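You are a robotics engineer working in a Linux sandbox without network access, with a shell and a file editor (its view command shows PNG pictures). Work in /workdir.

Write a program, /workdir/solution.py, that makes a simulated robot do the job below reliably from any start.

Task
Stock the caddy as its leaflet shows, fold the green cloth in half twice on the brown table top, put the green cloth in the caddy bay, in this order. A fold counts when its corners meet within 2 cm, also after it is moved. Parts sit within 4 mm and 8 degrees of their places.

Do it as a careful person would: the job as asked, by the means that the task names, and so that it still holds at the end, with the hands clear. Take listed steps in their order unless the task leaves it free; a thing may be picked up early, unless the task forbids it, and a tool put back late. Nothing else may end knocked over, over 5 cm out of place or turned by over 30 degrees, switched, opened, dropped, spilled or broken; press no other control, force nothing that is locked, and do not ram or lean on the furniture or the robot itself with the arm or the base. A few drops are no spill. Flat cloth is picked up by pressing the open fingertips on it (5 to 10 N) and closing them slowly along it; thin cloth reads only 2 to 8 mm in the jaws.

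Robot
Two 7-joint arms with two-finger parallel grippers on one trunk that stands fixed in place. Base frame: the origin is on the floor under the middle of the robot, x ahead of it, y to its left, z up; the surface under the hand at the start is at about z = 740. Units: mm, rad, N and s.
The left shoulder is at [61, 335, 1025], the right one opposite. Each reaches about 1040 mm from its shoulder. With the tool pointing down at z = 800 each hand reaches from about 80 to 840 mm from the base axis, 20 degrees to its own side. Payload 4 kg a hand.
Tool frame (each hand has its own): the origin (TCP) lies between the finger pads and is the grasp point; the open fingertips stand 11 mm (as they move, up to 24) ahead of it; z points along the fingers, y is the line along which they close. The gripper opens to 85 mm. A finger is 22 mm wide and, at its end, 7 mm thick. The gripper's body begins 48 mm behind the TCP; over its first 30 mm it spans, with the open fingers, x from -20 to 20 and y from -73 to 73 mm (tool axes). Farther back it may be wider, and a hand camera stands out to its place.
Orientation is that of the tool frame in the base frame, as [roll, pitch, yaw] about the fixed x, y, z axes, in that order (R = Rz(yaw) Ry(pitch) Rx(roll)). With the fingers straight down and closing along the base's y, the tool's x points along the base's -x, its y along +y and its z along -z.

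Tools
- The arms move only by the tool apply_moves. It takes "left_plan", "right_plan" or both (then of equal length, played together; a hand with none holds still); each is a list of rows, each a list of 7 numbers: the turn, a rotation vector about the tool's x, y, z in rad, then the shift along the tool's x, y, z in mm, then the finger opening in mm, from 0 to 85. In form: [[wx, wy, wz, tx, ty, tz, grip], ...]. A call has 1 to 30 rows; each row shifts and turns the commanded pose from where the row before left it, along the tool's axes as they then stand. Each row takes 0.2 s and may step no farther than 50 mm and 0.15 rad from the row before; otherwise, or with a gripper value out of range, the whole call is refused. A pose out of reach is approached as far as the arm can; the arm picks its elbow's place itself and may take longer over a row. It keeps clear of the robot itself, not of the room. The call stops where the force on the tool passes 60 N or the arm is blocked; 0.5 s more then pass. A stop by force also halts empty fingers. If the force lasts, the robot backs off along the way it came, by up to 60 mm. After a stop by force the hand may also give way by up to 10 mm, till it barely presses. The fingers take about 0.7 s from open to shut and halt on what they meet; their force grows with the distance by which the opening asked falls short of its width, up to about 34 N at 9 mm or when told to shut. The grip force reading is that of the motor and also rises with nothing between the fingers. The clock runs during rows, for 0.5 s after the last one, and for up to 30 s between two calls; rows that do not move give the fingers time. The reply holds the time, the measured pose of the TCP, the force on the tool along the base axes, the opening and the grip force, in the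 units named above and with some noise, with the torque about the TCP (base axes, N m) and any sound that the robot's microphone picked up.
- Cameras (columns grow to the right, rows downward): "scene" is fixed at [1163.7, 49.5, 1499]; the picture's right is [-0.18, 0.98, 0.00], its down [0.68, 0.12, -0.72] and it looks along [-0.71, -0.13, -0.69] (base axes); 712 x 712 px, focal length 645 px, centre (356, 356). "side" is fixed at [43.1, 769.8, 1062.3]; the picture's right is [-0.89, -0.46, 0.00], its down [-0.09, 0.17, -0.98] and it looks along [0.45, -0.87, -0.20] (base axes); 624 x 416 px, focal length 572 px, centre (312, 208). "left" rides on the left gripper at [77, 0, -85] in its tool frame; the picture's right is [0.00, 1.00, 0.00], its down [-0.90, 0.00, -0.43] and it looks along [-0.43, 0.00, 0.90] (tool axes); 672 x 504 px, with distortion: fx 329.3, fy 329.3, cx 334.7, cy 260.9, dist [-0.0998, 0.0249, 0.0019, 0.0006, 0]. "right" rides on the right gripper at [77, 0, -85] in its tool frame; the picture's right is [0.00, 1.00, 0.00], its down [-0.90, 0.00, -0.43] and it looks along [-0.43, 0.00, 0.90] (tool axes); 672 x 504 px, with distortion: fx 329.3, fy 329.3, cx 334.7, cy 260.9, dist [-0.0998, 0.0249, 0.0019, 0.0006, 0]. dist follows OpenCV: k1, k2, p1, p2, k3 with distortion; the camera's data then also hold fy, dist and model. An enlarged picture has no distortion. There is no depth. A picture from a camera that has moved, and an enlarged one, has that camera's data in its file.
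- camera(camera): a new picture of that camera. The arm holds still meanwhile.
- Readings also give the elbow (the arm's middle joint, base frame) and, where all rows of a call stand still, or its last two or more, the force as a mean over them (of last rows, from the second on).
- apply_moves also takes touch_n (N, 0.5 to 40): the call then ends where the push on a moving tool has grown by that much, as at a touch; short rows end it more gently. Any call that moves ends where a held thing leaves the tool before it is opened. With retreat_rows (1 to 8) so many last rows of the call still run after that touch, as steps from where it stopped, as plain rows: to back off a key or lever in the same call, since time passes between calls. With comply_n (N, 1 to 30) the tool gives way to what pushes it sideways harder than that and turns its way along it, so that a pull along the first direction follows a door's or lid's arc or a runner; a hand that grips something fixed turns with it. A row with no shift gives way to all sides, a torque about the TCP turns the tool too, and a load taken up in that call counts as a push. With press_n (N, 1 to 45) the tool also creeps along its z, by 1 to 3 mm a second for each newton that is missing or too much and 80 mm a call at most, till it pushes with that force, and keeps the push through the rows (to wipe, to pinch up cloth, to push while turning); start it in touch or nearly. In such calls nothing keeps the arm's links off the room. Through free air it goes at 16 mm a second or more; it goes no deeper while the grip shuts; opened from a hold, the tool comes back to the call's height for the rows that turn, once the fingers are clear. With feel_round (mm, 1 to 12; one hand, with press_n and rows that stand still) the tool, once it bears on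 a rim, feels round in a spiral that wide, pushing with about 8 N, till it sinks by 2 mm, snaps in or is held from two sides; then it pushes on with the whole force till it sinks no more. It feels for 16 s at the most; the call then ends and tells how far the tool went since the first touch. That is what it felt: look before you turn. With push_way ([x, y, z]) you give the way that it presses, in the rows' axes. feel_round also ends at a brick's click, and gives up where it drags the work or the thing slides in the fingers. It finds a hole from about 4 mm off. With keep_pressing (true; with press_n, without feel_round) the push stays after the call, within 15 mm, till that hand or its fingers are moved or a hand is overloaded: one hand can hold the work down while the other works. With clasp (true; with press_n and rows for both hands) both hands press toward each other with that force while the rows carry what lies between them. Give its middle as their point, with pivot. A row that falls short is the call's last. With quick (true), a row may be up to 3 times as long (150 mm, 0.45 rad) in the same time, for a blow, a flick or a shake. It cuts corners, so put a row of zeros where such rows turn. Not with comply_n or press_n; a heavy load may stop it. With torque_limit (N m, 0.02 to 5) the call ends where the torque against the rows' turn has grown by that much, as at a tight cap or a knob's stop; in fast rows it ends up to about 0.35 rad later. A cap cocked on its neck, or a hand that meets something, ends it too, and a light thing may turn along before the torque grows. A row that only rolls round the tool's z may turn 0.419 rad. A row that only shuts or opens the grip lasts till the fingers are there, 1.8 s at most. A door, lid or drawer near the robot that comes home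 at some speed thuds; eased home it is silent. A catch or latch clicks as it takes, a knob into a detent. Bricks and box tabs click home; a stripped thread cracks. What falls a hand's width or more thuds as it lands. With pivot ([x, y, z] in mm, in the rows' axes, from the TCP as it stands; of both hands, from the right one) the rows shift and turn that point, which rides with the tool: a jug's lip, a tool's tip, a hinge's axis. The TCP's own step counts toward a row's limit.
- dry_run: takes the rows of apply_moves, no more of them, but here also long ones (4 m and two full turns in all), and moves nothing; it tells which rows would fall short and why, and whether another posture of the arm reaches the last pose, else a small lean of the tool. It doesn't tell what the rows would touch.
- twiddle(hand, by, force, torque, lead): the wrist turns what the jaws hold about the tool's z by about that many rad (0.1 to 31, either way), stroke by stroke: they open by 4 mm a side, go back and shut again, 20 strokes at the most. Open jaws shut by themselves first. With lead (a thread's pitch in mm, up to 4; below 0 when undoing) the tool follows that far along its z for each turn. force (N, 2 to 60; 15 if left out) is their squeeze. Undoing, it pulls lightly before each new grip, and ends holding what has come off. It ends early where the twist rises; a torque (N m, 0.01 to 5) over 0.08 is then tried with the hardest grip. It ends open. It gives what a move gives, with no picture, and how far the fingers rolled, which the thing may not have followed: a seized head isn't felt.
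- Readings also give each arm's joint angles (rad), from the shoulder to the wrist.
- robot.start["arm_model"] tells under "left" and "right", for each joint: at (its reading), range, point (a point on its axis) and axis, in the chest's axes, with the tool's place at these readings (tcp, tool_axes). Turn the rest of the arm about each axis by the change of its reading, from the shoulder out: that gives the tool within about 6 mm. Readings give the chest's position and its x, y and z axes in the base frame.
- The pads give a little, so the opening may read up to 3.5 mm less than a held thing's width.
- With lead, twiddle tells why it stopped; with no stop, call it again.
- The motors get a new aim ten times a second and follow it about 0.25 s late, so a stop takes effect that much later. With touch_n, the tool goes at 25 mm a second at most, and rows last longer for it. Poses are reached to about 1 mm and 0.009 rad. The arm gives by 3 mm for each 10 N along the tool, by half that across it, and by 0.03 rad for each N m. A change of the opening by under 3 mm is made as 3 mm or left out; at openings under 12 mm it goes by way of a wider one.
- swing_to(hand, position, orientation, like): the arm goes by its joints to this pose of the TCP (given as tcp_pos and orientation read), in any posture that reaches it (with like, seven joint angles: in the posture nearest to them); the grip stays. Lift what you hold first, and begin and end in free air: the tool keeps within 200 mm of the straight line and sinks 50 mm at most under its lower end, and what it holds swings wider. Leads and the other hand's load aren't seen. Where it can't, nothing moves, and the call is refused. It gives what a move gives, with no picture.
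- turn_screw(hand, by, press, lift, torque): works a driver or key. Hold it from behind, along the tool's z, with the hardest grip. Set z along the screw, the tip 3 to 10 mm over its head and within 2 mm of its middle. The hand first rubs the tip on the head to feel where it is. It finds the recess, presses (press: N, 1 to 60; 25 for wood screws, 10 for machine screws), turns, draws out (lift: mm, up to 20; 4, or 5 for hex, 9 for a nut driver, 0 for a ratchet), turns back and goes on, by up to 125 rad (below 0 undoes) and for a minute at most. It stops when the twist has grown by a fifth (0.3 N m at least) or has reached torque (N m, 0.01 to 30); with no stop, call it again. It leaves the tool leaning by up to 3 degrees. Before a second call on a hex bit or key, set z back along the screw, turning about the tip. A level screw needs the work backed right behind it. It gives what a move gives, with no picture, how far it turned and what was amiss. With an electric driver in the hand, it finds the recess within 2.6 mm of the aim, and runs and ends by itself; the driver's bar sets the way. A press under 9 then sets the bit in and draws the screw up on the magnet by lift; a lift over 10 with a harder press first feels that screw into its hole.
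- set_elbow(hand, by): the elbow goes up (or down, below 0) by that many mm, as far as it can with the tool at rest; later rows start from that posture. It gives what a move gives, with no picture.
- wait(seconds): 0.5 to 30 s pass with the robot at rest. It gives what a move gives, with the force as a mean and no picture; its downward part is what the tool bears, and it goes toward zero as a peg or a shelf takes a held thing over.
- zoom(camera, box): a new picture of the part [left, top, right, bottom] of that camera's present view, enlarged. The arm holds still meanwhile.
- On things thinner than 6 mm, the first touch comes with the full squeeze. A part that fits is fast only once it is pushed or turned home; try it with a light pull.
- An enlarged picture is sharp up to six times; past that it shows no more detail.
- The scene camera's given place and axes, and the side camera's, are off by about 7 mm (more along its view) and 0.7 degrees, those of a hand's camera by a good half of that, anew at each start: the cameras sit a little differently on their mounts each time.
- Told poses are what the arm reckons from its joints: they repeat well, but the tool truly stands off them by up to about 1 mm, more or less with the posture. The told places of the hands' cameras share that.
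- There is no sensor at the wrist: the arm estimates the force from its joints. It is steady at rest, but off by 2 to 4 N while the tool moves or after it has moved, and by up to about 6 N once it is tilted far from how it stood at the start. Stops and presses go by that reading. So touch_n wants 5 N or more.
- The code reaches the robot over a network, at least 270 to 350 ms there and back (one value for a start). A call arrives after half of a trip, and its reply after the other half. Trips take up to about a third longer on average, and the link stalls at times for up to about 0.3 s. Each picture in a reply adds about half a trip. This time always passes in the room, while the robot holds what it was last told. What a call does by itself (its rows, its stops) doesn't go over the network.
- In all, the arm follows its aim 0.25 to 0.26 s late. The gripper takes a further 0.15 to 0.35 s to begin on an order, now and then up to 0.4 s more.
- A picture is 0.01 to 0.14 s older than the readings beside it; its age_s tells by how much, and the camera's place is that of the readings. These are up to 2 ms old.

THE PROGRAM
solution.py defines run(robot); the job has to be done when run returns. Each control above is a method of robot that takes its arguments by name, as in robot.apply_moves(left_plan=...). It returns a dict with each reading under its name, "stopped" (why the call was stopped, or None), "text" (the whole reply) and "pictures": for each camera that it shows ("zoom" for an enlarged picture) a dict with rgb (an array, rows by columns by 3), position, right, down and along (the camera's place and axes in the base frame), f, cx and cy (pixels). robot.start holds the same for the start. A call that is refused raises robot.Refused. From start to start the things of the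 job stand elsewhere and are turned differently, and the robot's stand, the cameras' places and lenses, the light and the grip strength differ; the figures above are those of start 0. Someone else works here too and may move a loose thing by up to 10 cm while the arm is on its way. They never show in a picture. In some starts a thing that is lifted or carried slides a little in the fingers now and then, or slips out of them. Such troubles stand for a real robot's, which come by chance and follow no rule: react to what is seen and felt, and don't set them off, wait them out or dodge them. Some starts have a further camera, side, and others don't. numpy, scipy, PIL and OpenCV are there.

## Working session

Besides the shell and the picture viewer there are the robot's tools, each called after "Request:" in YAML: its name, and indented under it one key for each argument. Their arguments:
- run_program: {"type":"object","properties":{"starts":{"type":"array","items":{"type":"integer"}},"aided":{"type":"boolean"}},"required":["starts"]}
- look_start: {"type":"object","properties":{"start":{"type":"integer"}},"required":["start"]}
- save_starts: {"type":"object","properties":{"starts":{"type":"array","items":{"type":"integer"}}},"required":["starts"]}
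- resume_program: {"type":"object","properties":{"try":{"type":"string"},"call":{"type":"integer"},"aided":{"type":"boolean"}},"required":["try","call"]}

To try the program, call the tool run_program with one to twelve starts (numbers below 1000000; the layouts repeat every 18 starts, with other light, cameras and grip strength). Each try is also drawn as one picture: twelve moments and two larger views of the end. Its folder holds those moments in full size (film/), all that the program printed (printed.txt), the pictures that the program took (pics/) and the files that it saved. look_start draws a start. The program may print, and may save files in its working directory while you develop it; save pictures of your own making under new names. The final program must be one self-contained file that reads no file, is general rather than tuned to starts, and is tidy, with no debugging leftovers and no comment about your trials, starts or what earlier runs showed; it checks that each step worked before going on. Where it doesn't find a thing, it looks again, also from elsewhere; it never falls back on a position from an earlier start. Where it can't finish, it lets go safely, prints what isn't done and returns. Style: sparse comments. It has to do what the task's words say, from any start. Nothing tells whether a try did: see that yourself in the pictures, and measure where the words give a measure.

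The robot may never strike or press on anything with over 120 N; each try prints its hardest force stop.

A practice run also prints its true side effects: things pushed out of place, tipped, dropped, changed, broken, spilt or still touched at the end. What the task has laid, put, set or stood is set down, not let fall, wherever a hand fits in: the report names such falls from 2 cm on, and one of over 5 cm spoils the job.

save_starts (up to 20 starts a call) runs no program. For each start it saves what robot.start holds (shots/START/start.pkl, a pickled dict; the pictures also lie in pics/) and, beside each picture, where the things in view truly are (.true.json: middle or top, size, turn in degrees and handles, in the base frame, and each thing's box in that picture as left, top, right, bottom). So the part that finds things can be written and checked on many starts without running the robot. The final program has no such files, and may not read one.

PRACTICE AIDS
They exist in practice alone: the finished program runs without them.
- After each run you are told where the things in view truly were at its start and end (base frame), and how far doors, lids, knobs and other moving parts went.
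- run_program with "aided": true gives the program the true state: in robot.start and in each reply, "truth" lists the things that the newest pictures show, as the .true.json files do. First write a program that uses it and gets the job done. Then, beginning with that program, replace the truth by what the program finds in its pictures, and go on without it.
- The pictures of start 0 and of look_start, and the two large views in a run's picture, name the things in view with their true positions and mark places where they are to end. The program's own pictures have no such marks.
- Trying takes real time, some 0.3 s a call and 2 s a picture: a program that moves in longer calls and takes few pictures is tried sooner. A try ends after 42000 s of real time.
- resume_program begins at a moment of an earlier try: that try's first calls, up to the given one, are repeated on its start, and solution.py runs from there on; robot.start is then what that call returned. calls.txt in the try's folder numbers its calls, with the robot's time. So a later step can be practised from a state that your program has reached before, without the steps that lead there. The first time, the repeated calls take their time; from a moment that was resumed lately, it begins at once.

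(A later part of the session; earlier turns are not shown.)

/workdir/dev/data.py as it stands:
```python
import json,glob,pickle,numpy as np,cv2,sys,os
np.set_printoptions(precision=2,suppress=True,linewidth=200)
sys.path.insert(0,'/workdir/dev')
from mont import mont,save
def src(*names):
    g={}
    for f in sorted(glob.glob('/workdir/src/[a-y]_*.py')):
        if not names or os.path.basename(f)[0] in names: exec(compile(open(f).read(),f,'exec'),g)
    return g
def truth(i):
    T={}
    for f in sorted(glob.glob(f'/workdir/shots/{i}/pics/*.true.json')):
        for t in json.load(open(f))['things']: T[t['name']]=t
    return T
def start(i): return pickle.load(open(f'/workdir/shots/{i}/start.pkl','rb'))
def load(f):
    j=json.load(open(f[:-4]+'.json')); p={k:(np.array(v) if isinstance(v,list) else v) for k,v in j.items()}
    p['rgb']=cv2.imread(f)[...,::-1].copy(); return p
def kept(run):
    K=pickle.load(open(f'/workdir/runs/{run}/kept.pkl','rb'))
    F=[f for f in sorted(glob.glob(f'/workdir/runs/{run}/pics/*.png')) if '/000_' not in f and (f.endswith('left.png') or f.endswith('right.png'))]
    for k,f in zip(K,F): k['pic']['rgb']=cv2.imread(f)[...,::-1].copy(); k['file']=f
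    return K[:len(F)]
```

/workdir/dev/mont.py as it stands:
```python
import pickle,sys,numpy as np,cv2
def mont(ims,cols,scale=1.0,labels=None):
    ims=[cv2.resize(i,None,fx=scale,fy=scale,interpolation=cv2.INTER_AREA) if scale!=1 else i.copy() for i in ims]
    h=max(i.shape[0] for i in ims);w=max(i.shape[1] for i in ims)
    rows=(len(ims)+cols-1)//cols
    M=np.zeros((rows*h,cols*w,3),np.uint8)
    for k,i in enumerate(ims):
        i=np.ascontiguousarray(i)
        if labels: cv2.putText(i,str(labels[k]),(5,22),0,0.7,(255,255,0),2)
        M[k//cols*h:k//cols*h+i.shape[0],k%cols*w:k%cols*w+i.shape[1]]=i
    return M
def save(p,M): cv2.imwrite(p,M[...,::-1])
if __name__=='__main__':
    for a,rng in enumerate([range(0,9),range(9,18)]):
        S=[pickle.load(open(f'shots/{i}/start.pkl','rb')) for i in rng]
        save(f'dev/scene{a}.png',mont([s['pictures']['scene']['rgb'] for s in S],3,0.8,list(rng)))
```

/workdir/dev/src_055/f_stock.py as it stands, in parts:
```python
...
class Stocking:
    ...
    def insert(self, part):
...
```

```bash
cd /workdir && cat src/d_sheet.py src/e_arm.py; cat dev/t111.py; cat dev/t110.py; cat dev/chk.py; cat dev/t73.py
```

```text
# ---------------------------------------------------------------- the cloth

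CLOTH = np.array([305.0, 365.0])


def disc(radius):
    return cv2.getStructuringElement(cv2.MORPH_ELLIPSE, (2 * radius + 1,) * 2)


def largest(mask):
    """The mask's largest patch, without holes."""
    contours = cv2.findContours(mask.astype(np.uint8), cv2.RETR_EXTERNAL, cv2.CHAIN_APPROX_NONE)[0]
    patch = np.zeros(mask.shape, np.uint8)
    return cv2.drawContours(patch, [max(contours, key=cv2.contourArea)], -1, 1, -1) if contours else patch


def spot_cloth(views):
    """The middle of the green that the pictures show on the table, or None."""
    cells = grid((280, -600), (1000, 750), 4, TABLE)
    green = sum(v.sample(cells, v.tone('green')) * v.shows(cells) for v in views) > 0.5
    patch = cells[largest(cv2.morphologyEx(green.astype(np.uint8), cv2.MORPH_CLOSE, disc(2))) > 0]
    return patch.mean(0) if len(patch) > 300 else None


class Sheet:
    """The cloth's outline in one picture, laid on the height z: a point for each square millimetre."""

    def __init__(self, view, around, z=TABLE + 1.5, span=380):
        cells = grid(around - span, around + span, 1, z)
        shown = view.shows(cells)
        green = (view.sample(cells, view.tone('green')) > 0.5) & shown
        green = largest(cv2.morphologyEx(cv2.morphologyEx(green.astype(np.uint8), cv2.MORPH_CLOSE, disc(5)),
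                                         cv2.MORPH_OPEN, disc(2)))
        if green.sum() < 3000:
            raise Mishap('the cloth is not in view')
        # A pale stripe may run along the edge; it is less red than the table.
        red, near = view.sample(cells, view.hues[0]), cv2.dilate(green, disc(6)) > 0
        table = np.percentile(red[(cv2.dilate(green, disc(14)) > 0) & ~near & shown], 70)
        pale = (red < table - 0.17) & (view.sample(cells, view.hues[1]) < 0.05) & near & shown
        self.view, self.cells, self.mask = view, cells, largest(pale | (green > 0))
        self.points = cells[self.mask > 0]
        self.centre, self.area = self.points.mean(0), len(self.points)

    def edge(self, origin, way):
        """Where the line from the origin along `way` leaves the cloth."""
        offsets = self.points - origin
        along = (offsets @ way)[abs(offsets @ np.cross(Z, way)) < 8]
        if len(along) < 200:
            raise Mishap('the cloth lies oddly')
        return origin + way * (np.sort(along)[-48:].mean() + 1.5)

    def unmoved(self, view, near, radius):
        """Whether a later picture shows the outline still in its place round that point."""
        close = (np.linalg.norm((self.cells - near)[..., :2], axis=-1) < radius) & view.shows(self.cells)
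        green = view.sample(self.cells, view.tone('green'))
        inner, outer = (change(self.mask, disc(8)) != change(self.mask, disc(20)) for change in (cv2.erode, cv2.dilate))
        note('  unmoved', (inner & close).sum(), green[inner & close].mean(), green[outer & close].mean())  #dev
        return green[inner & close].sum() > 0.8 * (inner & close).sum() > 400 and green[outer & close].mean() < 0.1

    def turn(self):
        """The direction of the sides that run most nearly away from the robot."""
        return wrap(np.radians(cv2.minAreaRect(self.points[:, :2].astype(np.float32))[2]), np.pi / 2)

    def corners(self, turn):
        """Near right, far right, far left and near left; NaN for one that is hidden."""
        found = []
        for way in (heading(turn + np.pi / 4 * k) for k in (-3, -1, 1, 3)):
            corner = self.points[np.argpartition(self.points @ way, -100)[-100:]].mean(0) + 6 * way
            found.append(corner if self.view.shows(corner + 9 * ring(8)).all() else np.full(3, np.nan))
        return np.array(found)


def sound_corners(corners):
    """The flat cloth's corners, with one that is hidden or rucked up rebuilt from the rest. None if they don't fit."""
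    sides = np.roll(corners, -1, 0) - corners
    misfit = np.nan_to_num(abs(np.linalg.norm(sides, axis=1) - np.tile(CLOTH, 2)), nan=99)
    if np.all(misfit < 9):
        return corners
    loose = [k for k in range(4) if misfit[k - 3] < 9 and misfit[k - 2] < 9]
    if not loose:
        return None
    k, corners = min(loose, key=lambda k: abs(sides[k - 3] @ sides[k - 2])), corners.copy()
    corners[k] = corners[k - 1] + corners[k - 3] - corners[k - 2]
    return corners


def calibrate_on_cloth(sheets, mount):
    """Sets the camera's `mount` so that its pictures of the flat cloth agree. Gives the corners, or None."""
    turn = sheets[0].turn()
    rays = [s.view.local(s.corners(turn)) for s in sheets]

    def lifted(x):
        seen = np.array([s.view.lift(r, TABLE + 1.5, x) for s, r in zip(sheets, rays)])
        return seen, np.nansum(seen, 0) / np.where(np.isfinite(seen).any(0), np.isfinite(seen).sum(0), np.nan)

    def misses(x):
        seen, corners = lifted(x)
        sides = np.linalg.norm(corners - np.roll(corners, -1, 0), axis=1) - np.tile(CLOTH, 2)
        return np.nan_to_num(np.r_[(seen - corners)[..., :2].ravel(), sides, x / MOUNT_SPREAD * 0.7])

    x = least_squares(misses, mount, loss='soft_l1', x_scale=MOUNT_SPREAD).x
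    fit = least_squares(misses, x, loss='cauchy', x_scale=MOUNT_SPREAD)
    seen, corners = lifted(fit.x)
    if (np.linalg.norm(seen - corners, axis=-1) < 3).sum() < 8:
        return None
    mount[:] = fit.x
    return sound_corners(corners)


def front_edge(views, cloth):
    """The table's edge between the cloth and the robot, a line that all views show: a point on it, and its normal."""
    best = (0, None, None)
    for turn in np.arange(-0.12, 0.121, 0.006):
        cells = at(cloth, 0) + grid((-380, -200), (-100, 200), 1, TABLE)[:, ::5] @ rotation(turn * Z).T
        scores = []
        for view in views:
            shades, shown = view.sample(cells, view.shades), view.shows(cells)
            brown = (view.sample(cells, view.hues[0]) > 0.08)[4:] & shown[4:] & shown[:-4]
            change = np.minimum(np.linalg.norm(shades[4:] - shades[:-4], axis=-1), 20)
            scores.append((change * brown).mean(1))
        score = np.prod(scores, 0)
        k = np.argmax(score)
        if score[k] > best[0]:
            near = slice(max(k - 4, 0), k + 5)
            best = (score[k], np.average(cells[2:-2, 40][near], 0, score[near]), heading(turn))
    note('  edge', round(best[0] ** (1 / 3), 1), best[1], best[2] * 57)  #dev
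    return best[1:] if best[0] > 5 ** len(views) else None

# ---------------------------------------------------------------- the arms

DOWN = np.diag([-1.0, 1.0, -1.0])
LEVEL = np.zeros(3)
CRUISE = 895.0


def attitude(yaw, lean=LEVEL):
    """Tool axes: fingers down, turned by yaw, then tipped so that the hand's body leans along `lean` (rad)."""
    return rotation(np.cross(Z, lean)) @ rotation(yaw * Z) @ DOWN


def yaw_and_lean(axes):
    flat = at(-axes[:, 2], 0)
    lean = flat / max(np.linalg.norm(flat), 1e-9) * np.arctan2(np.linalg.norm(flat), -axes[2, 2])
    return angle_of((rotation(-np.cross(Z, lean)) @ axes @ DOWN)[:, 0]), lean


class Arm:
    """One arm. A pose is [x, y, z, yaw, lean (3), grip]; waypoints are dicts that change some of it."""
    WRIST, NEAREST, REACH = 310.0, 270.0, 716.0

    def __init__(self, rig, name):
        self.rig, self.name = rig, name
        self.model = rig.robot.start['arm_model'][name]
        self.chest = np.array(rig.reading['chest position'], float)
        self.shoulder = self.joints(self.model['at'])[2][1] + self.chest
        self.home = np.array([380, np.sign(self.shoulder[1]) * 480, 1020])
        self.mount, self.grip = np.zeros(6), 85.0

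    def read(self, key):
        return np.array(self.rig.reading[f'{self.name}_{key}'], float)

    @property
    def position(self):
        return self.read('tcp_pos')

    @property
    def axes(self):
        return Rotation.from_euler('xyz', self.read('orientation')).as_matrix()

    @property
    def width(self):
        return float(self.read('grip_width'))

    def to_wrist(self, position, lean=LEVEL):
        return position - self.WRIST * attitude(0, lean)[:, 2] - self.shoulder

    def roll(self, position, yaw, lean=LEVEL):
        """The yaw counted from the arm's own plane. The last joint cannot pass 0."""
        return (yaw - angle_of(self.to_wrist(position, lean))) % (2 * np.pi)

    def reaches(self, position, yaw, lean=LEVEL):
        return (self.NEAREST < np.linalg.norm(self.to_wrist(position, lean)) < self.REACH
                and 0.5 < self.roll(position, yaw, lean) < 2 * np.pi - 0.5)

    def pulled_in(self, position, lean=LEVEL):
        """The nearest place at this height that is well within reach."""
        wrist = self.to_wrist(position, lean)
        room = np.sqrt((self.REACH - 10) ** 2 - wrist[2] ** 2)
        return position - unit(at(wrist, 0)) * max(0, np.hypot(*wrist[:2]) - room)

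    def pose(self):
        yaw, lean = yaw_and_lean(self.axes)
        return self.changed(np.r_[self.position, yaw, lean, self.grip], dict(yaw=yaw))

    def changed(self, pose, waypoint):
        """A `yaw` is reached the way round that the last joint allows, `axes` the shortest way."""
        yaw, lean, grip = waypoint.get('yaw', pose[3]), waypoint.get('lean', pose[4:7]), waypoint.get('grip', pose[7])
        if 'axes' in waypoint:
            yaw, lean = yaw_and_lean(waypoint['axes'])
        position = np.array(waypoint.get('to', pose[:3]), float) + waypoint.get('by', 0)
        if 'tip' in waypoint:
            position = waypoint['tip'] - attitude(yaw, lean)[:, 2] * tip_reach(grip)
        position[2] = waypoint.get('z', position[2])
        if 'yaw' in waypoint:
            return np.r_[position, angle_of(self.to_wrist(position, lean)) + self.roll(position, yaw, lean), lean, grip]
        return np.r_[position, pose[3] + wrap(yaw - pose[3]), lean, grip]

    def go(self, *waypoints, **options):
        return self.rig.go({self: waypoints}, **options)

    def joints(self, angles):
        """Tool place and axes, and the joints' points and axes, from the chest."""
        turn, shift, points, axes = np.eye(3), np.zeros(3), [], []
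        for point, axis, change in zip(self.model['point'], self.model['axis'], np.subtract(angles, self.model['at'])):
            point, axis = np.array(point), unit(np.array(axis))
            points.append(turn @ point + shift)
            axes.append(turn @ axis)
            step = rotation(axis * change)
            shift, turn = turn @ (point - step @ point) + shift, turn @ step
        return (turn @ self.model['tcp'] + shift, turn @ np.array(self.model['tool_axes']).T,
                np.array(points), np.array(axes))

    def swing(self, position):
        """Goes there with the elbow straight up, the posture that `roll` and `reaches` reckon with."""
        goal = attitude(np.pi + np.sign(self.read('joint angles')[6]) * np.pi / 2)
        angles = np.array([np.sign(self.model['axis'][0][2]) * angle_of(self.to_wrist(position)), 0.7, 0, 1.4, 0, 1, 0])
        for _ in range(80):
            tcp, tool, points, axes = self.joints(angles)
            miss = np.r_[(position - self.chest - tcp) / 300, Rotation.from_matrix(goal @ tool.T).as_rotvec()]
            jacobian = np.r_[np.cross(axes, tcp - points).T / 300, axes.T] * [1, 1, 0, 1, 1, 1, 1]
            step = jacobian.T @ np.linalg.solve(jacobian @ jacobian.T + 1e-3 * np.eye(6), miss)
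            angles += step / max(1, abs(step).max() / 0.4)
        self.rig.call('swing_to', hand=self.name, position=position.tolist(), like=wrap(angles).tolist(),
                      orientation=Rotation.from_matrix(goal).as_euler('xyz').tolist())

    def look(self, masked=True):
        picture = self.rig.robot.camera(camera=self.name)['pictures'][self.name]
        keep(self, picture)  #dev
        return View(picture, self.mount, self.width if masked else None)

    def vantage(self, target, yaw, height):
        """Where the TCP goes for the camera to see the target from that high, clear of the fingers."""
        return self.pulled_in(at(target, TABLE + height - 85) + heading(yaw) * (77 - 0.2 * height))

    def fly(self, position, yaw, lean=LEVEL, **more):
        """Goes there over everything that stands on the table."""
        here, height = self.pose(), max(position[2], CRUISE)
        self.go(dict(to=self.pulled_in(at(here, max(here[2], CRUISE)), here[4:7])),
                dict(to=self.pulled_in(at(position, height), lean), yaw=yaw, lean=lean, **more), dict(to=position))

    def look_at(self, target, yaw, height):
        position = self.vantage(target, yaw, height)
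        roll = self.roll(position, yaw)
        self.fly(position, yaw + np.clip(roll, 0.55, 2 * np.pi - 0.55) - roll)
        return self.look()

    def park(self):
        self.fly(self.home, np.pi, grip=85)

    def withdraw(self):
        """Lowers what the hand still holds until it is borne, lets go, backs off and parks."""
        if self.width > self.grip + 1.2 and self.position[2] > 800:
            self.go(dict(z=TABLE + 30), touch_n=8, step=10)
        if self.position[2] < CRUISE:
            lean = self.pose()[4:7]
            self.rig.play({self: [[0] * 6 + [min(self.width + 25, 85)]] * 4})
            with suppress(Mishap):
                self.go(dict(by=-40 * self.axes[:, 2], lean=0.8 * lean), dict(by=60 * Z, lean=0.6 * lean), step=20)
        if np.linalg.norm(self.position - self.home) > 20:
            self.park()


class Rig:
    def __init__(self, robot):
        self.robot, self.reading = robot, robot.start
        self.left, self.right = Arm(self, 'left'), Arm(self, 'right')

    def start_views(self):
        mounts = {arm.name: arm.mount for arm in (self.left, self.right)}
        return [View(picture, mounts.get(name), 85 if name in mounts else None)
                for name, picture in self.robot.start['pictures'].items()]

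    def fixed_views(self):
        """New pictures of the cameras that stand in the room."""
        return [View(self.robot.camera(camera=name)['pictures'][name])
                for name in self.robot.start['pictures'] if name not in HANDS]

    def withdraw(self):
        self.left.withdraw()
        self.right.withdraw()

    def call(self, control, **arguments):
        try:
            self.reading = getattr(self.robot, control)(**arguments)
        except self.robot.Refused as refusal:
            raise Failed(f'{control} was refused: {refusal}') from None
        if self.reading['stopped']: note('STOP', self.reading['stopped'])  #dev
        return self.reading['stopped']

    def play(self, plans, **options):
        for arm, rows in plans.items():
            arm.grip = rows[-1][6]
        return self.call('apply_moves', **{f'{arm.name}_plan': np.array(rows, float).tolist()
                                           for arm, rows in plans.items()}, **options)

    def go(self, paths, step=45, turn=0.14, rest=0, **options):
        """Moves the arms together through their waypoints. With touch_n, tells whether a touch ended it."""
        poses = {arm: [arm.pose()] for arm in paths}
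        for waypoints in zip(*paths.values()):
            legs = {arm: (poses[arm][-1], arm.changed(poses[arm][-1], w)) for arm, w in zip(paths, waypoints)}
            count = int(max(max(np.linalg.norm((b - a)[:3]) / step, np.linalg.norm((b - a)[3:7]) / turn)
                            for a, b in legs.values())) + 1
            for arm, (a, b) in legs.items():
                poses[arm] += [np.r_[p[:7], b[7]] for p in np.linspace(a, b, count + 1)[1:]]
        rows = {}
        for arm, path in poses.items():
            path += path[-1:] * rest
            frames = [attitude(p[3], p[4:7]) for p in path]
            rows[arm] = [[*Rotation.from_matrix(f.T @ g).as_rotvec(), *f.T @ (q - p)[:3], q[7]]
                         for p, q, f, g in zip(path, path[1:], frames, frames[1:])]
        for first in range(0, len(path) - 1, 30):
            stopped = self.play({arm: rows[arm][first:first + 30] for arm in rows}, **options)
            if stopped and 'touch_n' in options:
                return True
            if stopped:
                raise Mishap(f'a move was stopped: {stopped}')
            for arm, path in poses.items():
                goal = path[min(first + 30, len(path) - 1)]
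                turned = Rotation.from_matrix(arm.axes.T @ attitude(goal[3], goal[4:7])).magnitude()
                if np.linalg.norm(arm.position - goal[:3]) > 15 or turned > 0.1:
                    note('SHORT', goal, self.reading['text'])  #dev
                    raise Mishap(f'the {arm.name} hand fell short of a pose')
        return False


import sys,re,ast,itertools; sys.path.insert(0,'dev')
from data import *
g=src(); g['note']=lambda *a:None; globals().update(g)
from scipy.ndimage import gaussian_filter1d
def bay_corners(r):
    n=int(r.split('start')[1]); run=r[5:8]
    if os.path.exists(f'dev/r{run}.txt'):
        for l in open(f'dev/r{run}.txt'):
            v=list(map(float,l.split()))
            if int(v[0])==n: return np.array(v[13:25]).reshape(4,3)
    if os.path.exists(r+'/log.txt'):
        for l in open(r+'/log.txt'):
            if l.startswith('bay [['): return np.array(ast.literal_eval(re.match(r'(\w+) (\[\[.*\]\]) \[',l)[2]),float)
def crease(r):
    f=sorted(glob.glob(r+'/pics/*right.png'))[-1]
    v=View(load(f),None,85)
    cells=grid((300,-600),(900,0),3,752); gr=largest((v.sample(cells,v.tone('green'))*v.shows(cells))>0.5); M=cells[gr>0].mean(0)
    s=Sheet(v,M,749,160); P=s.points
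    way=unit(X-Y); c=P[np.argpartition(P@way,-12)[-12:]].mean(0)+1.8*way
    i=np.linspace(s.edge(c-30*X+40*Y,-Y),s.edge(c-120*X+40*Y,-Y),2); a=unit(i[0]-i[1]); out=np.cross(Z,a)
    t=np.arange(-6,42,.25); d=np.arange(12,24.)
    L=v.sample(c-t[None,:,None]*a+d[:,None,None]*out+3*Z,v.shades)[...,1].mean(0)
    sl=gaussian_filter1d(L,3,order=1); sl[t<6]=-9
    k=np.argmax(sl)
    return v,M,c,a,out,t[k],sl[k]*10
if __name__=='__main__':
    ims=[];lab=[];R=[]
    for r in sorted(sum((glob.glob(f'runs/{a}_*') for a in sys.argv[1:]),[])):
        try: v,M,c,a,out,gp,q=crease(r)
        except Exception as e: print(r,e); continue
        B=bay_corners(r)
        if B is None: continue
        f=lambda p:np.array([-p@out,p@a])
        D=f(B[:2].mean(0)-B[2:].mean(0)); own=max(np.linalg.norm(p-q) for p in B for q in B)
        row=[gp,own,*D,*f(B[0]-B[3]),*f(B[1]-B[2]),*f(B[0]-B[1]),*f(B[3]-B[2])]; R.append(row)
        print(r[5:8],r[-3:],'%2d'%(int(r[-3:])%18),' '.join('%5.1f'%x for x in row))
        p,q=np.meshgrid(np.arange(-15,45,.3),np.arange(-15,60,.3),indexing='ij')
        im=v.sample(c+3*Z+p[...,None]*out-q[...,None]*a).astype(np.uint8).copy()
        for x in (0,gp): cv2.line(im,(int((x+15)/.3),20),(int((x+15)/.3),44),(255,0,0),1)
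        ims.append(im); lab.append(r[5:8]+' '+r[-3:]+' %.0f'%gp)
    print('           crease own   u     s  | inner     | outer     | c0-c1     | c3-c2')
    R=np.array(R); print('          ',' '.join('%5.1f'%x for x in R.mean(0))); print('          ',' '.join('%5.1f'%x for x in R.std(0)))
    np.save('dev/t111.npy',R); save('dev/a.png',mont(ims,min(8,max(4,len(ims)//3)),1,lab))
import sys; sys.path.insert(0,'dev')
from data import *
g=src(); g['note']=lambda *a:None; globals().update(g)
# the pile on the table right after fold 2 (which=0) or just before the stow (which=-1)
which=int(sys.argv[2]) if len(sys.argv)>2 else 0
ims=[];lab=[]
for r in sorted(glob.glob(f'runs/{sys.argv[1]}_*')):
    found=[]
    for f in sorted(glob.glob(r+'/pics/*left.png'))[4:]:
        v=View(load(f),None,85); p=spot_cloth([v])
        if p is None or v.told[2]<1030: continue
        try: s=Sheet(v,p,744)
        except Exception: continue
        if 24000<s.area<36000: found.append((v,s))
    v,s=found[which]
    a,b=np.meshgrid(np.arange(120,-120,-0.55),np.arange(120,-120,-0.55),indexing='ij')
    im=v.sample(at(s.centre,746)+a[...,None]*X+b[...,None]*Y).astype(np.uint8).copy()
    cv2.line(im,(5,425),(41,425),(255,255,0),2)
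    ims.append(im); lab.append(r[-3:])
save('dev/a.png',mont(ims,4,1,lab))
import numpy as np,sys,itertools
for line in open(sys.argv[1]):
    v=list(map(float,line.split())); n=int(v[0]); cx,cy,turn=v[1:4]; P=np.array(v[4:13]).reshape(3,3); C=np.array(v[13:25]).reshape(4,3)
    a=np.radians(turn+90); R=np.array([[np.cos(a),-np.sin(a)],[np.sin(a),np.cos(a)]])
    own=(P[:,:2]-[cx,cy])@R; off=np.linalg.norm(own-[[-127.6,60.1],[-127.3,-6],[-127.6,-62]],axis=1)
    print(n,'seat',off.round(1),'z',P[:,2]-[767,800,779],'corners',round(max(np.linalg.norm(p-q) for p,q in itertools.combinations(C,2)),1))
import sys; sys.path.insert(0,'dev')
from data import *
g=src(); g['note']=lambda *a:None; globals().update(g)
ims=[];lab=[]
for r in sorted(glob.glob(f'runs/{sys.argv[1]}_*')):
    f=sorted(glob.glob(r+'/pics/*right.png'))[-1]
    v=View(load(f),None,85)
    cells=grid((300,-600),(900,0),3,752); gr=largest((v.sample(cells,v.tone('green'))*v.shows(cells))>0.5); M=cells[gr>0].mean(0)
    a,b=np.meshgrid(np.arange(120,-120,-0.55),np.arange(120,-120,-0.55),indexing='ij')
    im=v.sample(at(M,752)-a[...,None]*Y+b[...,None]*X).astype(np.uint8).copy()
    cv2.line(im,(5,425),(41,425),(255,255,0),2)
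    ims.append(im); lab.append(r[-3:])
save('dev/a.png',mont(ims,4,1,lab))
```

```bash
cd /workdir && python3 dev/t73.py 055 && cp dev/a.png dev/b.png && python3 dev/t110.py 055 0 && cp dev/a.png dev/c.png && python3 dev/t111.py 055 056 054
```

```text
054 486  0  16.2  14.2   2.9   7.2   0.8  14.0   5.1   0.3  -3.9   8.6   0.3  -5.1
054 487  1  28.8  12.2   6.6   0.4   3.6   6.7   9.5  -5.9  -4.0  11.4   1.9  -1.2
054 488  2  18.2  14.0   0.9   5.5   0.6  14.0   1.1  -3.0  -1.3  11.0  -0.8  -6.0
054 489  3  11.0   9.6  -2.2   1.3  -2.3   8.3  -2.0  -5.6  -2.0   9.2  -1.7  -4.7
054 490  4  19.2  14.0   1.5   5.0   0.0  13.0   3.0  -3.0  -4.0  12.0  -1.0  -4.0
054 491  5  10.8  13.6  -1.8   6.7  -4.7  12.6   1.1   0.9  -3.0   9.4   2.8  -2.3
054 492  6  14.5  14.6  -0.1   8.4  -4.1  13.8   4.0   2.9  -8.4   6.7  -0.2  -4.1
054 493  7  11.0  18.1  -0.4   9.8  -2.2  17.9   1.4   1.7  -2.9   9.9   0.7  -6.3
054 494  8  18.0  16.9  -0.3   8.1  -3.7  16.4   3.0  -0.2  -6.2  10.5   0.5  -6.1
054 495  9  21.5  17.1   5.0   9.3   2.7  16.8   7.4   1.9  -2.4  10.5   2.3  -4.4
054 496 10  16.8  19.5  -0.2  10.6  -1.6  19.3   1.2   1.9  -3.6  11.5  -0.7  -6.0
054 497 11  10.0  19.1   1.5  11.0  -1.0  18.9   4.0   3.1  -5.6   9.9  -0.6  -6.0
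055 498 12  22.8  10.1   1.5   0.1   0.7   7.0   2.3  -6.9  -2.4   8.9  -0.8  -5.0
055 499 13  15.0  11.2   0.4   3.5  -0.6  11.2   1.5  -4.2  -2.8  10.4  -0.6  -5.0
055 500 14  21.8   9.9   3.5   4.7  -0.2   8.1   7.2   1.3  -3.3   7.3   4.1   0.6
055 501 15  14.5  10.5  -1.1   3.7  -3.9   9.5   1.8  -2.2  -5.0   8.6   0.6  -3.1
055 502 16  23.2  11.0   2.1   1.9  -0.4   9.0   4.7  -5.3  -3.3  10.2   1.7  -4.1
055 503 17  16.0  12.6   0.6   6.5  -2.9  12.3   4.1   0.6  -6.3   8.6   0.7  -3.1
055 504  0  20.0  12.7   2.2   2.8   0.8  11.0   3.6  -5.3  -4.2  11.3  -1.4  -4.9
055 505  1  21.2  11.2   1.6   1.4  -0.4   7.1   3.7  -4.3  -4.2  10.4  -0.1  -1.0
055 506  2  18.2  16.2   1.9   6.9  -0.1  16.0   3.9  -2.2  -3.4  10.2   0.5  -8.0
055 507  3  15.8  14.2   3.2   6.9   2.3  13.8   4.1   0.0  -2.2   7.7  -0.5  -6.1
055 508  4  13.2  10.2  -1.1  -0.2  -3.7   6.0   1.5  -6.5  -3.9   9.2   1.2  -3.4
055 509  5  15.5  11.2   1.4   5.9  -0.2  11.0   3.1   0.8  -1.4   8.1   1.9  -2.1
056 510  6  19.8  11.6  -0.1   2.1  -0.8  10.4   0.7  -6.3  -2.8  10.8  -1.3  -5.9
056 511  7  11.5  11.4   0.7   3.4  -0.6  11.4   2.1  -4.5  -4.0  10.1  -1.3  -5.9
056 512  8  21.8  10.1  -3.3   2.0  -6.0   7.9  -0.5  -4.0  -6.0   7.9  -0.5  -4.0
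056 513  9  16.8  15.3  -1.3   6.7  -1.5  15.2  -1.2  -1.9  -0.9  11.1  -0.6  -6.0
056 514 10   8.2  11.7   0.1   4.1  -0.9  11.7   1.1  -3.4  -3.3  10.3  -1.4  -4.8
056 515 11  13.5  10.5   1.6   4.2  -0.5  10.4   3.6  -1.9  -4.1   8.2   0.0  -4.1
056 516 12  16.2  12.6  -0.9   4.7  -2.4  12.4   0.6  -3.1  -3.8   9.6  -0.8  -6.0
056 517 13  20.0  11.0   2.7   4.4  -0.5  10.0   5.9  -1.3  -7.6   7.4  -1.2  -3.9
056 518 14  17.5  13.1   3.9   5.8   3.9  12.4   3.9  -0.9  -1.1   8.5  -1.1  -4.9
056 519 15  17.2  11.4  -0.7   2.1  -1.7   9.3   0.3  -5.1  -3.5  10.6  -1.6  -3.8
056 520 16  10.2  15.4   0.7   7.0  -0.4  15.3   1.8  -1.3  -3.2  10.7  -1.0  -5.9
056 521 17  16.0  17.4   1.9   9.3   0.5  17.3   3.3   1.3  -2.7  11.8   0.2  -4.1
           crease own   u     s  | inner     | outer     | c0-c1     | c3-c2
            16.7  13.2   1.0   5.1  -0.9  12.2   2.8  -2.0  -3.7   9.7   0.0  -4.5
             4.4   2.7   2.0   3.0   2.2   3.5   2.4   2.9   1.7   1.4   1.3   1.7
```

View /workdir/dev/b.png

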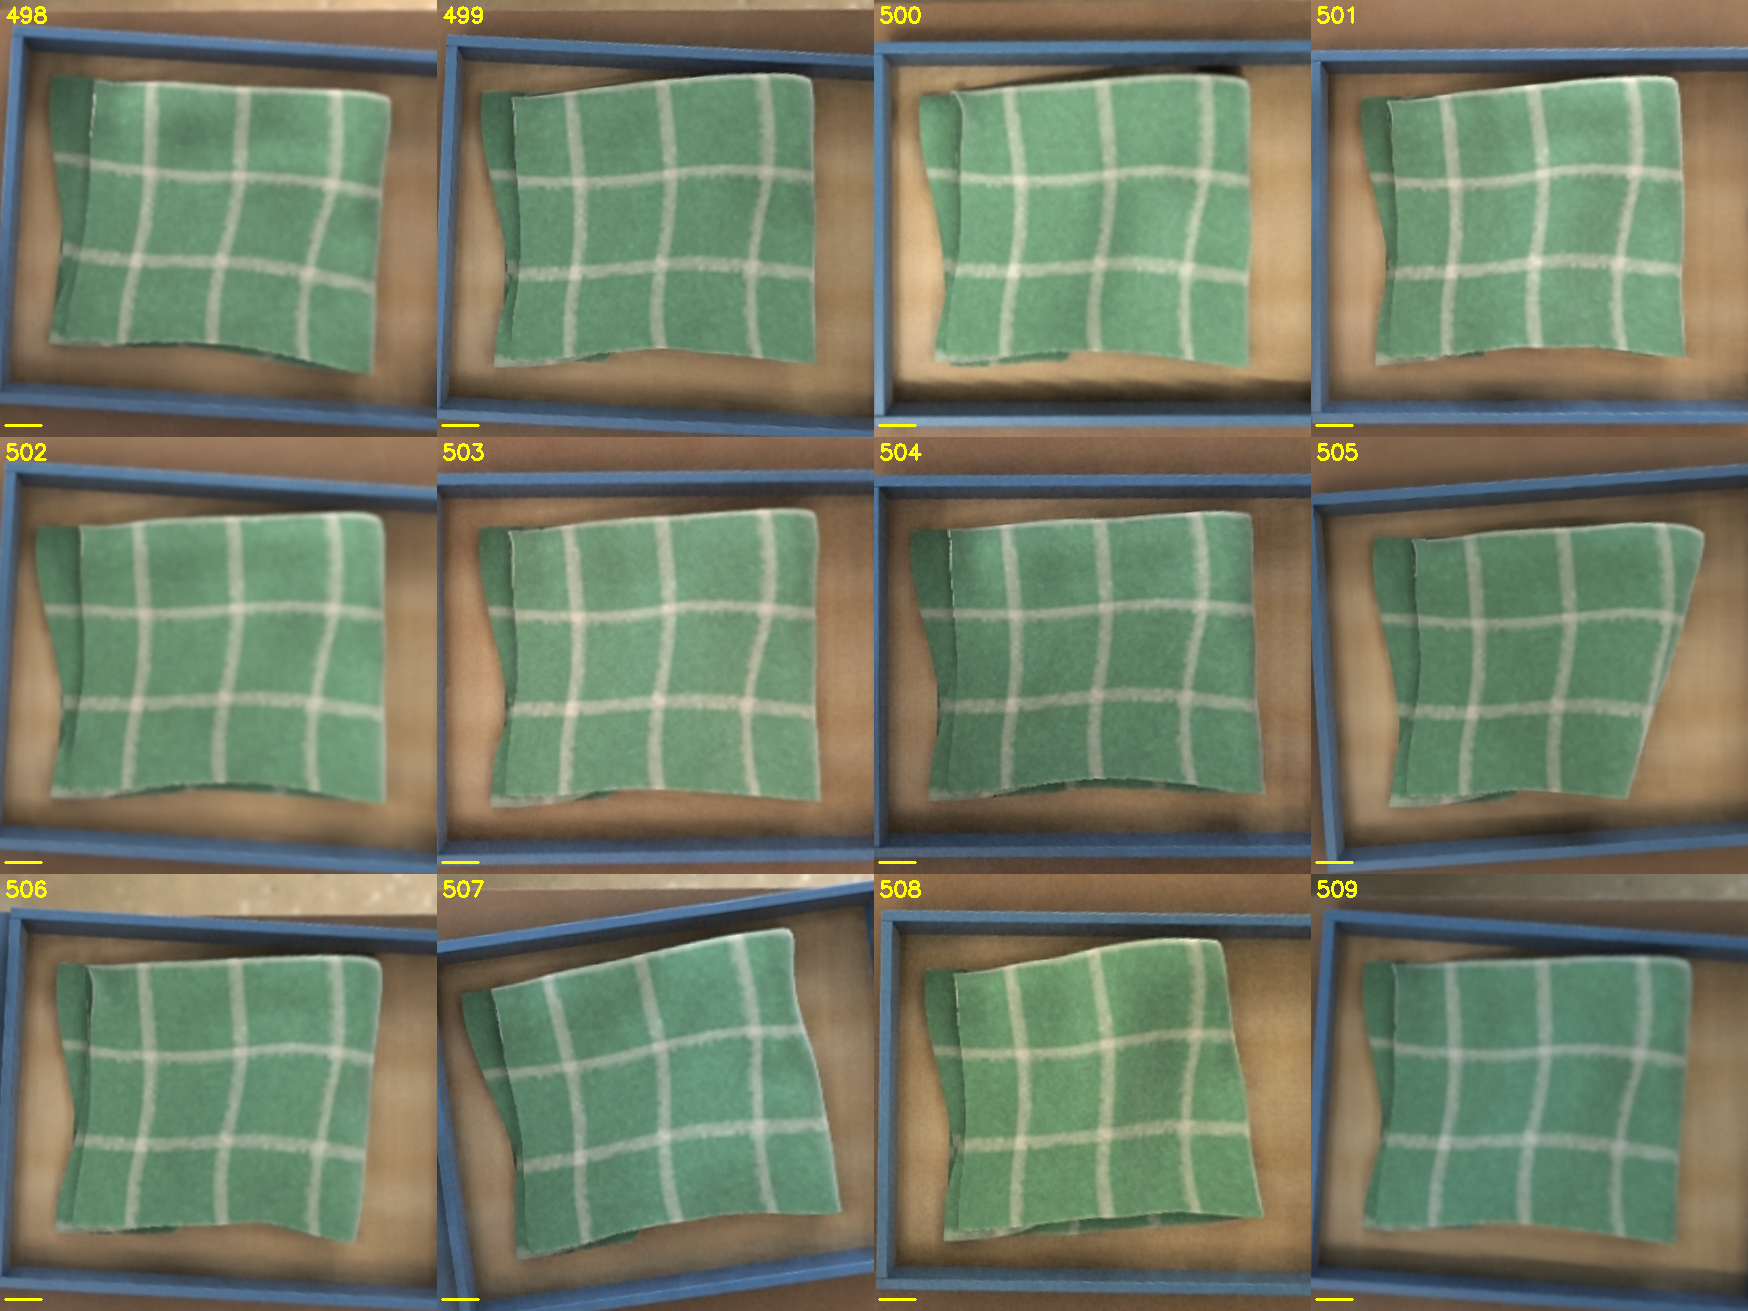

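View /workdir/dev/c.png

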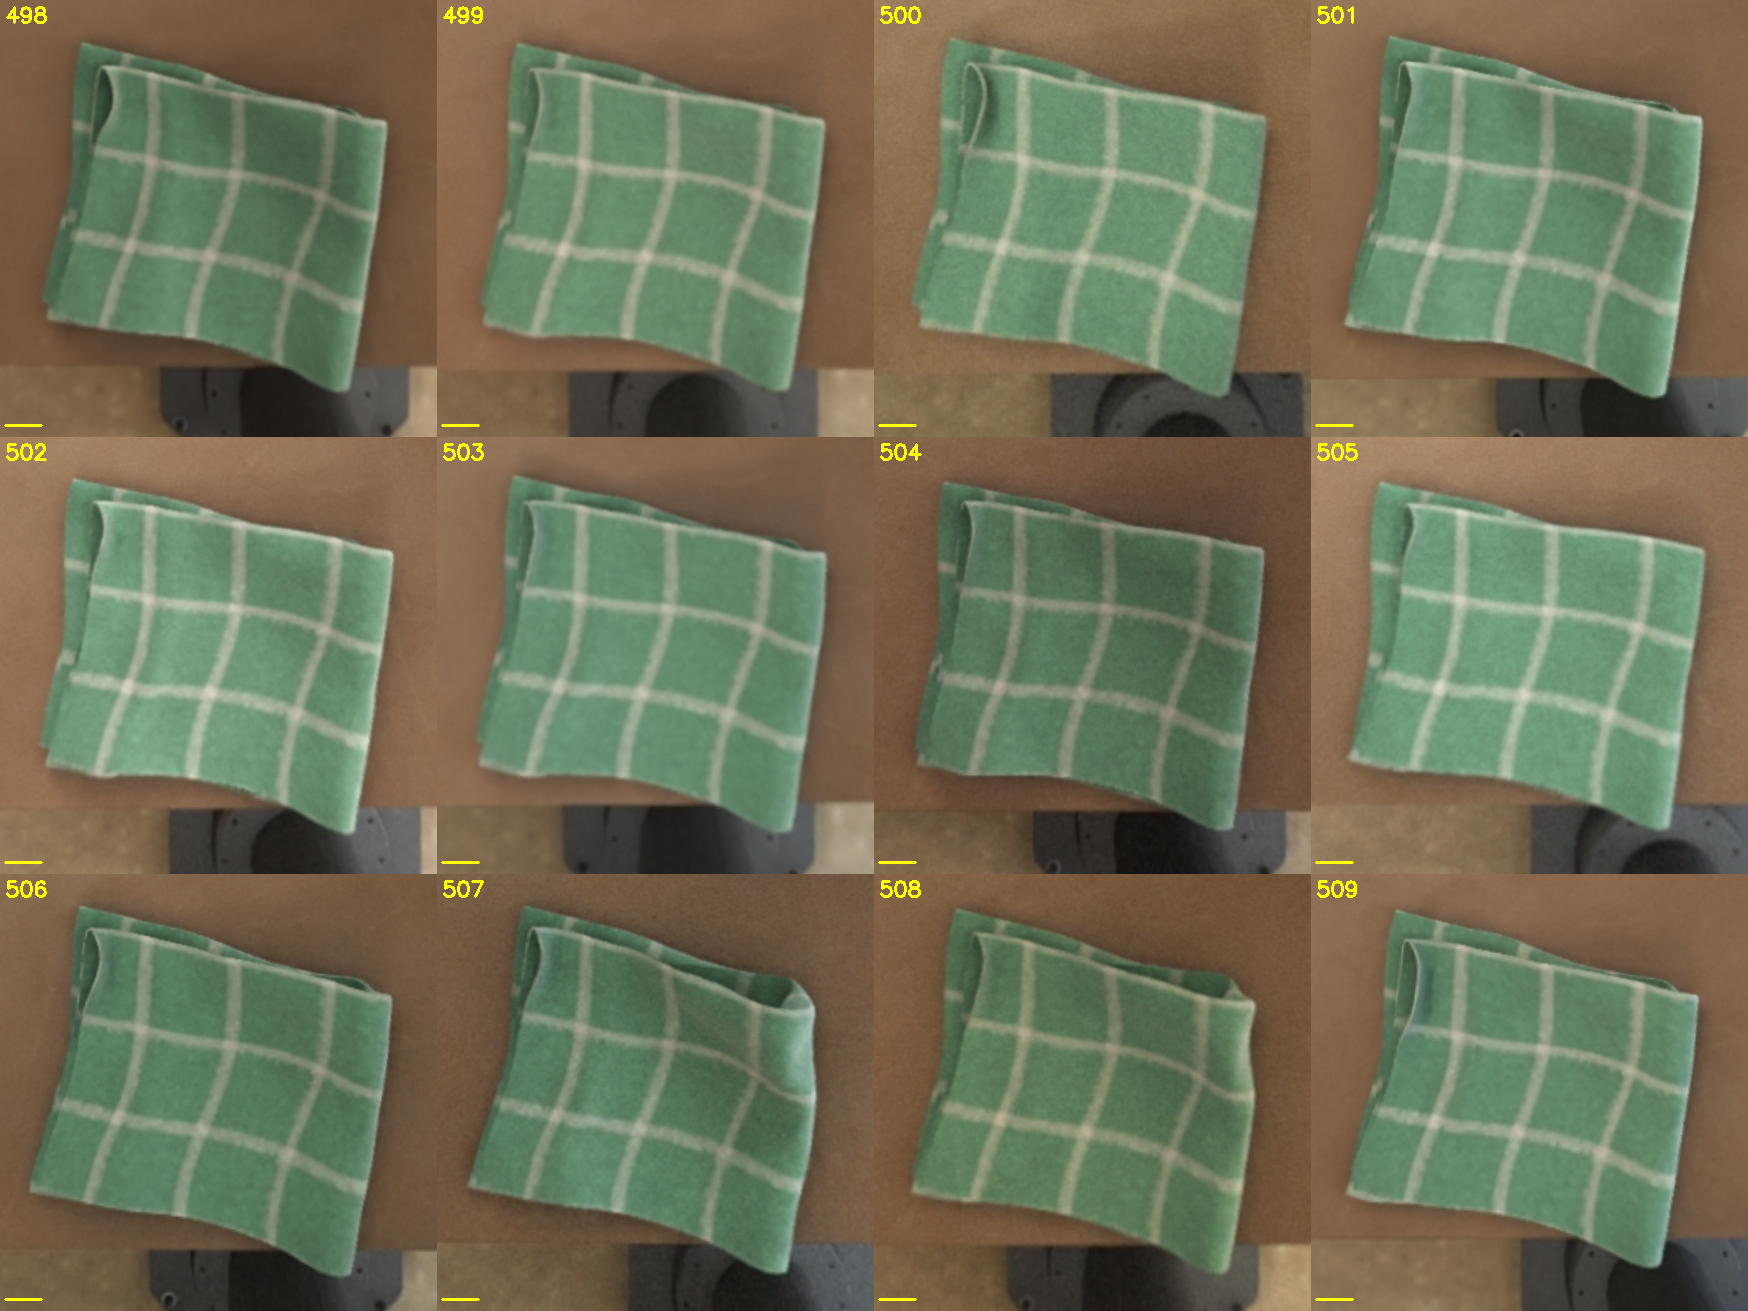

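```bash
cd /workdir && ls runs | tail -14; r=$(ls -d runs/056_* | head -1); ls $r $r/pics $r/film | tr '\n' ' '; grep -E 'STEP' $r/log.txt; cat dev/shim.py; cat dev/x23.py; sed -n 1,30p src/c_caddy.py
```

```text
055_start508
055_start509
056_start510
056_start511
056_start512
056_start513
056_start514
056_start515
056_start516
056_start517
056_start518
056_start519
056_start520
056_start521
runs/056_start510: calls.txt film film.png kept.pkl log.txt pics printed.txt solution.py  runs/056_start510/film: 00_0s.png 01_27s.png 02_52s.png 03_75s.png 04_93s.png 05_113s.png 06_152s.png 07_183s.png 08_220s.png 09_259s.png 10_325s.png 11_369s.png  runs/056_start510/pics: 000_left.json 000_left.png 000_right.json 000_right.png 000_scene.json 000_scene.png 000_side.json 000_side.png 006_right.json 006_right.png 008_right.json 008_right.png 011_right.json 011_right.png 014_right.json 014_right.png 016_right.json 016_right.png 021_right.json 021_right.png 024_right.json 024_right.png 030_right.json 030_right.png 033_right.json 033_right.png 035_right.json 035_right.png 040_right.json 040_right.png 043_right.json 043_right.png 049_right.json 049_right.png 052_right.json 052_right.png 054_right.json 054_right.png 059_right.json 059_right.png 062_right.json 062_right.png 068_right.json 068_right.png 070_scene.json 070_scene.png 071_side.json 071_side.png 073_left.json 073_left.png 076_left.json 076_left.png 079_left.json 079_left.png 083_left.json 083_left.png 084_right.json 084_right.png 100_left.json 100_left.png 102_left.json 102_left.png 106_right.json 106_right.png 109_right.json 109_right.png 112_right.json 112_right.png 119_left.json 119_left.png 126_right.json 126_right.png 133_left.json 133_left.png 135_left.json 135_left.png 137_left.json 137_left.png 146_left.json 146_left.png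 150_right.json 150_right.png 153_right.json 153_right.png 156_right.json 156_right.png 162_right.json 162_right.png 163_zoom.json 163_zoom.png 165_zoom.json 165_zoom.png 171_right.json 171_right.png 174_right.json 174_right.png 180_right.json 180_right.png 187_right.json 187_right.png 194_right.json 194_right.png 200_right.json 200_right.png 207_right.json 207_right.png STEP find the caddy t 0.0 wall 0
STEP seat the filler tub t 26.7 wall 95
STEP seat the roller sleeve t 52.8 wall 202
STEP seat the stain bottle t 82.6 wall 308
STEP fold the cloth once t 108.4 wall 380
STEP fold it again t 174.5 wall 744
STEP lay it in the bay t 239.6 wall 1199
# ---- dev shim
import builtins, time, pickle
np.set_printoptions(precision=1, suppress=True, linewidth=200)
LOG = open('log.txt', 'w'); T0 = time.time(); KEPT = []; _TR = {}
def note(*a): builtins.print(*a, file=LOG, flush=True)
def TRUTH(rig):
    for t in rig.reading.get('truth') or []: _TR[t['name']] = t
    return _TR
def keep(arm, picture):
    KEPT.append(dict(hand=arm.name, pic={k: v for k, v in picture.items() if k != 'rgb'}, mount=arm.mount.copy(), width=arm.width,
                     pos=arm.position, axes=arm.axes, time=arm.rig.reading['time_s'], truth={k: v for k, v in TRUTH(arm.rig).items() if 'mailer' not in k}))
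    pickle.dump(KEPT, open('kept.pkl', 'wb'))
def told(rig, part, foot, tag):
    t = TRUTH(rig).get(part.name)
    if t: note('  ', tag, part.name[:6], 'pic', len(KEPT) - 1, 'err', None if foot is None else foot + part.axis * part.height / 2 - t['centre'], 'tilt', t.get('tilt'), 't', rig.reading['time_s'])
LAY={0: [440, 133, 1047], 1: [513, 178, 1006], 2: [452, 84, 1089], 3: [518, 167, 1016], 4: [451, 91, 1085], 5: [507, 197, 997], 6: [376, 18, 991], 7: [498, 218, 982], 8: [450, 91, 1073], 9: [456, 56, 983], 10: [453, 77, 1071], 11: [376, -6, 1084], 12: [534, 100, 1018], 13: [375, 29, 1032], 14: [512, 181, 1012], 15: [432, 159, 1090], 16: [453, 82, 1039], 17: [376, 10, 1022]}
def layout(robot):
    p=np.array(robot.start['left_tcp_pos']); return min(LAY,key=lambda k:np.linalg.norm(p-LAY[k]))
def true_corners(rig): return np.array(TRUTH(rig)['green cloth']['own_corners'])
def gaps(rig, tag):
    if 'green cloth' not in TRUTH(rig): return note(tag, 't', rig.reading['time_s'])
    C = true_corners(rig); t = TRUTH(rig)['green cloth']
    note(tag, C.astype(int).tolist(), np.array([np.linalg.norm(C[i]-C[j]) for i, j in [(0,1),(3,2),(0,3),(1,2),(0,2),(1,3)]]).round().astype(int), t['top_z'], t['lies_open'], 't', rig.reading['time_s'], 'wall', round(time.time()-T0))
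def peek(rig, P, half=170, cam='scene'):
    pic = rig.robot.start['pictures'].get(cam)
    if pic is None: return
    v = View(pic); u = v.project(P); k = half * v.focal[0] / v.local(P)[2]; H, W = pic['rgb'].shape[:2]
    box = [int(max(0, u[0]-k)), int(max(0, u[1]-k)), int(min(W, u[0]+k)), int(min(H, u[1]+k))]
    if box[2] - box[0] > 20 and box[3] - box[1] > 20: rig.robot.zoom(camera=cam, box=box)
CAD = {0:(570,-308),1:(617,-214),2:(559,-338),3:(586,-272),4:(513,-364),5:(610,-221),6:(521,-358),7:(538,-224),8:(556,-333),9:(604,-321),10:(553,-318),11:(550,-361),12:(587,-319),13:(600,-366),14:(668,-265),15:(571,-253),16:(568,-298),17:(545,-367)}
def layout(rig): return min(CAD, key=lambda k: dist(CAD[k], TRUTH(rig)['blue caddy']['centre']))
def AIDED(rig): return 'green cloth' in TRUTH(rig)
def nadir(arm, p, yaw, tag):
    if not np.isfinite(p).all(): return
    arm.fly(arm.pulled_in(at(p, TABLE + 135) + 77 * heading(yaw)), yaw); arm.look(); note(tag, len(KEPT) - 1, p.round(1).tolist())
def flap(rig, tag):
    if AIDED(rig):
        arm = rig.right; note('FLAP', tag, ((true_corners(rig) - arm.position) @ arm.axes - 24 * Z).round().astype(int).tolist())
import glob
s=''.join(open(f).read() for f in sorted(glob.glob('src/[a-y]_*.py')))+open('dev/shim.py').read()
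def rep(a,b):
    global s
    assert s.count(a)==1,a; s=s.replace(a,b)
rep("        self.check_stowed()\n","        self.check_stowed()\n        experiment(self)\n")
rep("        self.measure(4)\n","        _, C = self.measure(4)\n        left.look_at(C[2], self.turn + np.pi, 220)\n")
s+='''
from scipy.ndimage import gaussian_filter1d
def crease_gap(arm, caddy):
    across = heading(wrap(caddy.pose[2], np.pi)); left = np.cross(Z, across)
    v = arm.look_at(caddy.bay + 30 * across, np.pi, 280)
    sh = Sheet(v, caddy.bay, 749, 170); P = sh.points; way = unit(across - left)
    c = P[np.argpartition(P @ way, -12)[-12:]].mean(0) + 1.8 * way
    a = unit(sh.edge(c - 30 * across + 40 * left, -left) - sh.edge(c - 120 * across + 40 * left, -left)); out = np.cross(Z, a)
    t = np.arange(-6, 42, .25); d = np.arange(12, 24.)
    L = v.sample(c - t[None, :, None] * a + d[:, None, None] * out + 3 * Z, v.shades)[..., 1].mean(0)
    sl = gaussian_filter1d(L, 3, order=1); sl[t < 4] = -9; sl[t > 33] = -9
    return c, a, out, t[np.argmax(sl)]
def experiment(job):
    rig, arm, caddy = job.rig, job.rig.right, job.stocking.caddy
    k = min(CAD, key=lambda k: dist(CAD[k], {t['name']: t for t in rig.robot.start['truth']}.get('blue caddy', TRUTH(rig)['blue caddy'])['centre']))
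    e, d = ((22, 14), (22, 32), (50, 14))[k % 3]
    note('VAR', k, e, d)
    arm.go(dict(grip=0))
    c, a, out, gap = crease_gap(arm, caddy); gaps(rig, 'S0'); note('GAP', c[:2].tolist(), a[:2].tolist(), gap)
    first = gap
    for n, z in enumerate((9, 7.5, 6, 4.5, 3)):
        lean = -0.35 * a
        p = at(c - (gap + e) * a + d * out, Caddy.FLOOR + z + 3.8) + 10 * a
        arm.go(dict(tip=p + 60 * Z, lean=lean))
        arm.go(dict(tip=p + 15 * Z), dict(tip=p), step=10, rest=2)
        f0 = arm.read('contact_force'); z0 = arm.position[2] + 24 * arm.axes[2, 2] - 3.8 - 746
        arm.go(dict(tip=p + 8 * a), step=2, rest=2)
        note('STROKE', z, round(z0, 1), f0, arm.read('contact_force'))
        arm.go(dict(by=10 * Z), dict(by=40 * Z), step=15)
        c, a, out, gap = crease_gap(arm, caddy); gaps(rig, f'S{n + 1}'); note('GAP', c[:2].tolist(), a[:2].tolist(), gap)
'''
compile(s,'s','exec'); open('solution.py','w').write(s)
# ---------------------------------------------------------------- the caddy

class Caddy:
    """The caddy's place. Its own x runs from the block with the holes toward the bay."""
    HALF = (162.5, 100.0)
    BAY = (-86.8, 157.0, 94.4)
    FLOOR, BLOCK, RIM, PEG_TOP = 746.0, 762.0, 770.0, 807.0
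    HOLES = ((-127.6, 60.1, 24.4), (-127.6, -62.0, 15.5))
    PEG = (-127.3, -6.0)

    def __init__(self, x, y, turn):
        self.pose = np.array([x, y, turn], float)
        self.centre = np.array([x, y, 0.0])
        self.axes = rotation([0, 0, turn])

    def point(self, x, y, z):
        return self.centre + self.axes @ [x, y, z]

    def own(self, points):
        return (np.asarray(points) - self.centre) @ self.axes

    @property
    def bay(self):
        return self.point((self.BAY[0] + self.BAY[1]) / 2, 0, self.FLOOR)

    def outside(self, points):
        return (abs(self.own(points)[..., :2]) - self.HALF).max(-1)

    def raised(self, points):
        """Which points lie over the walls or the block."""
```

```bash
cd /workdir && cat > dev/t114.py <<'E'
import sys; sys.path.insert(0,'dev')
from data import *
r='runs/056_start510/pics/'
ims=[cv2.resize(cv2.imread(r+f)[...,::-1],(672,504)) for f in ['102_left.png','119_left.png','126_right.png','135_left.png','163_zoom.png','165_zoom.png']]
save('dev/a.png',mont(ims,3,1,['a']*6))
E
python3 dev/t114.py; python3 -c "import mujoco" ; nproc
```

```text
2
```

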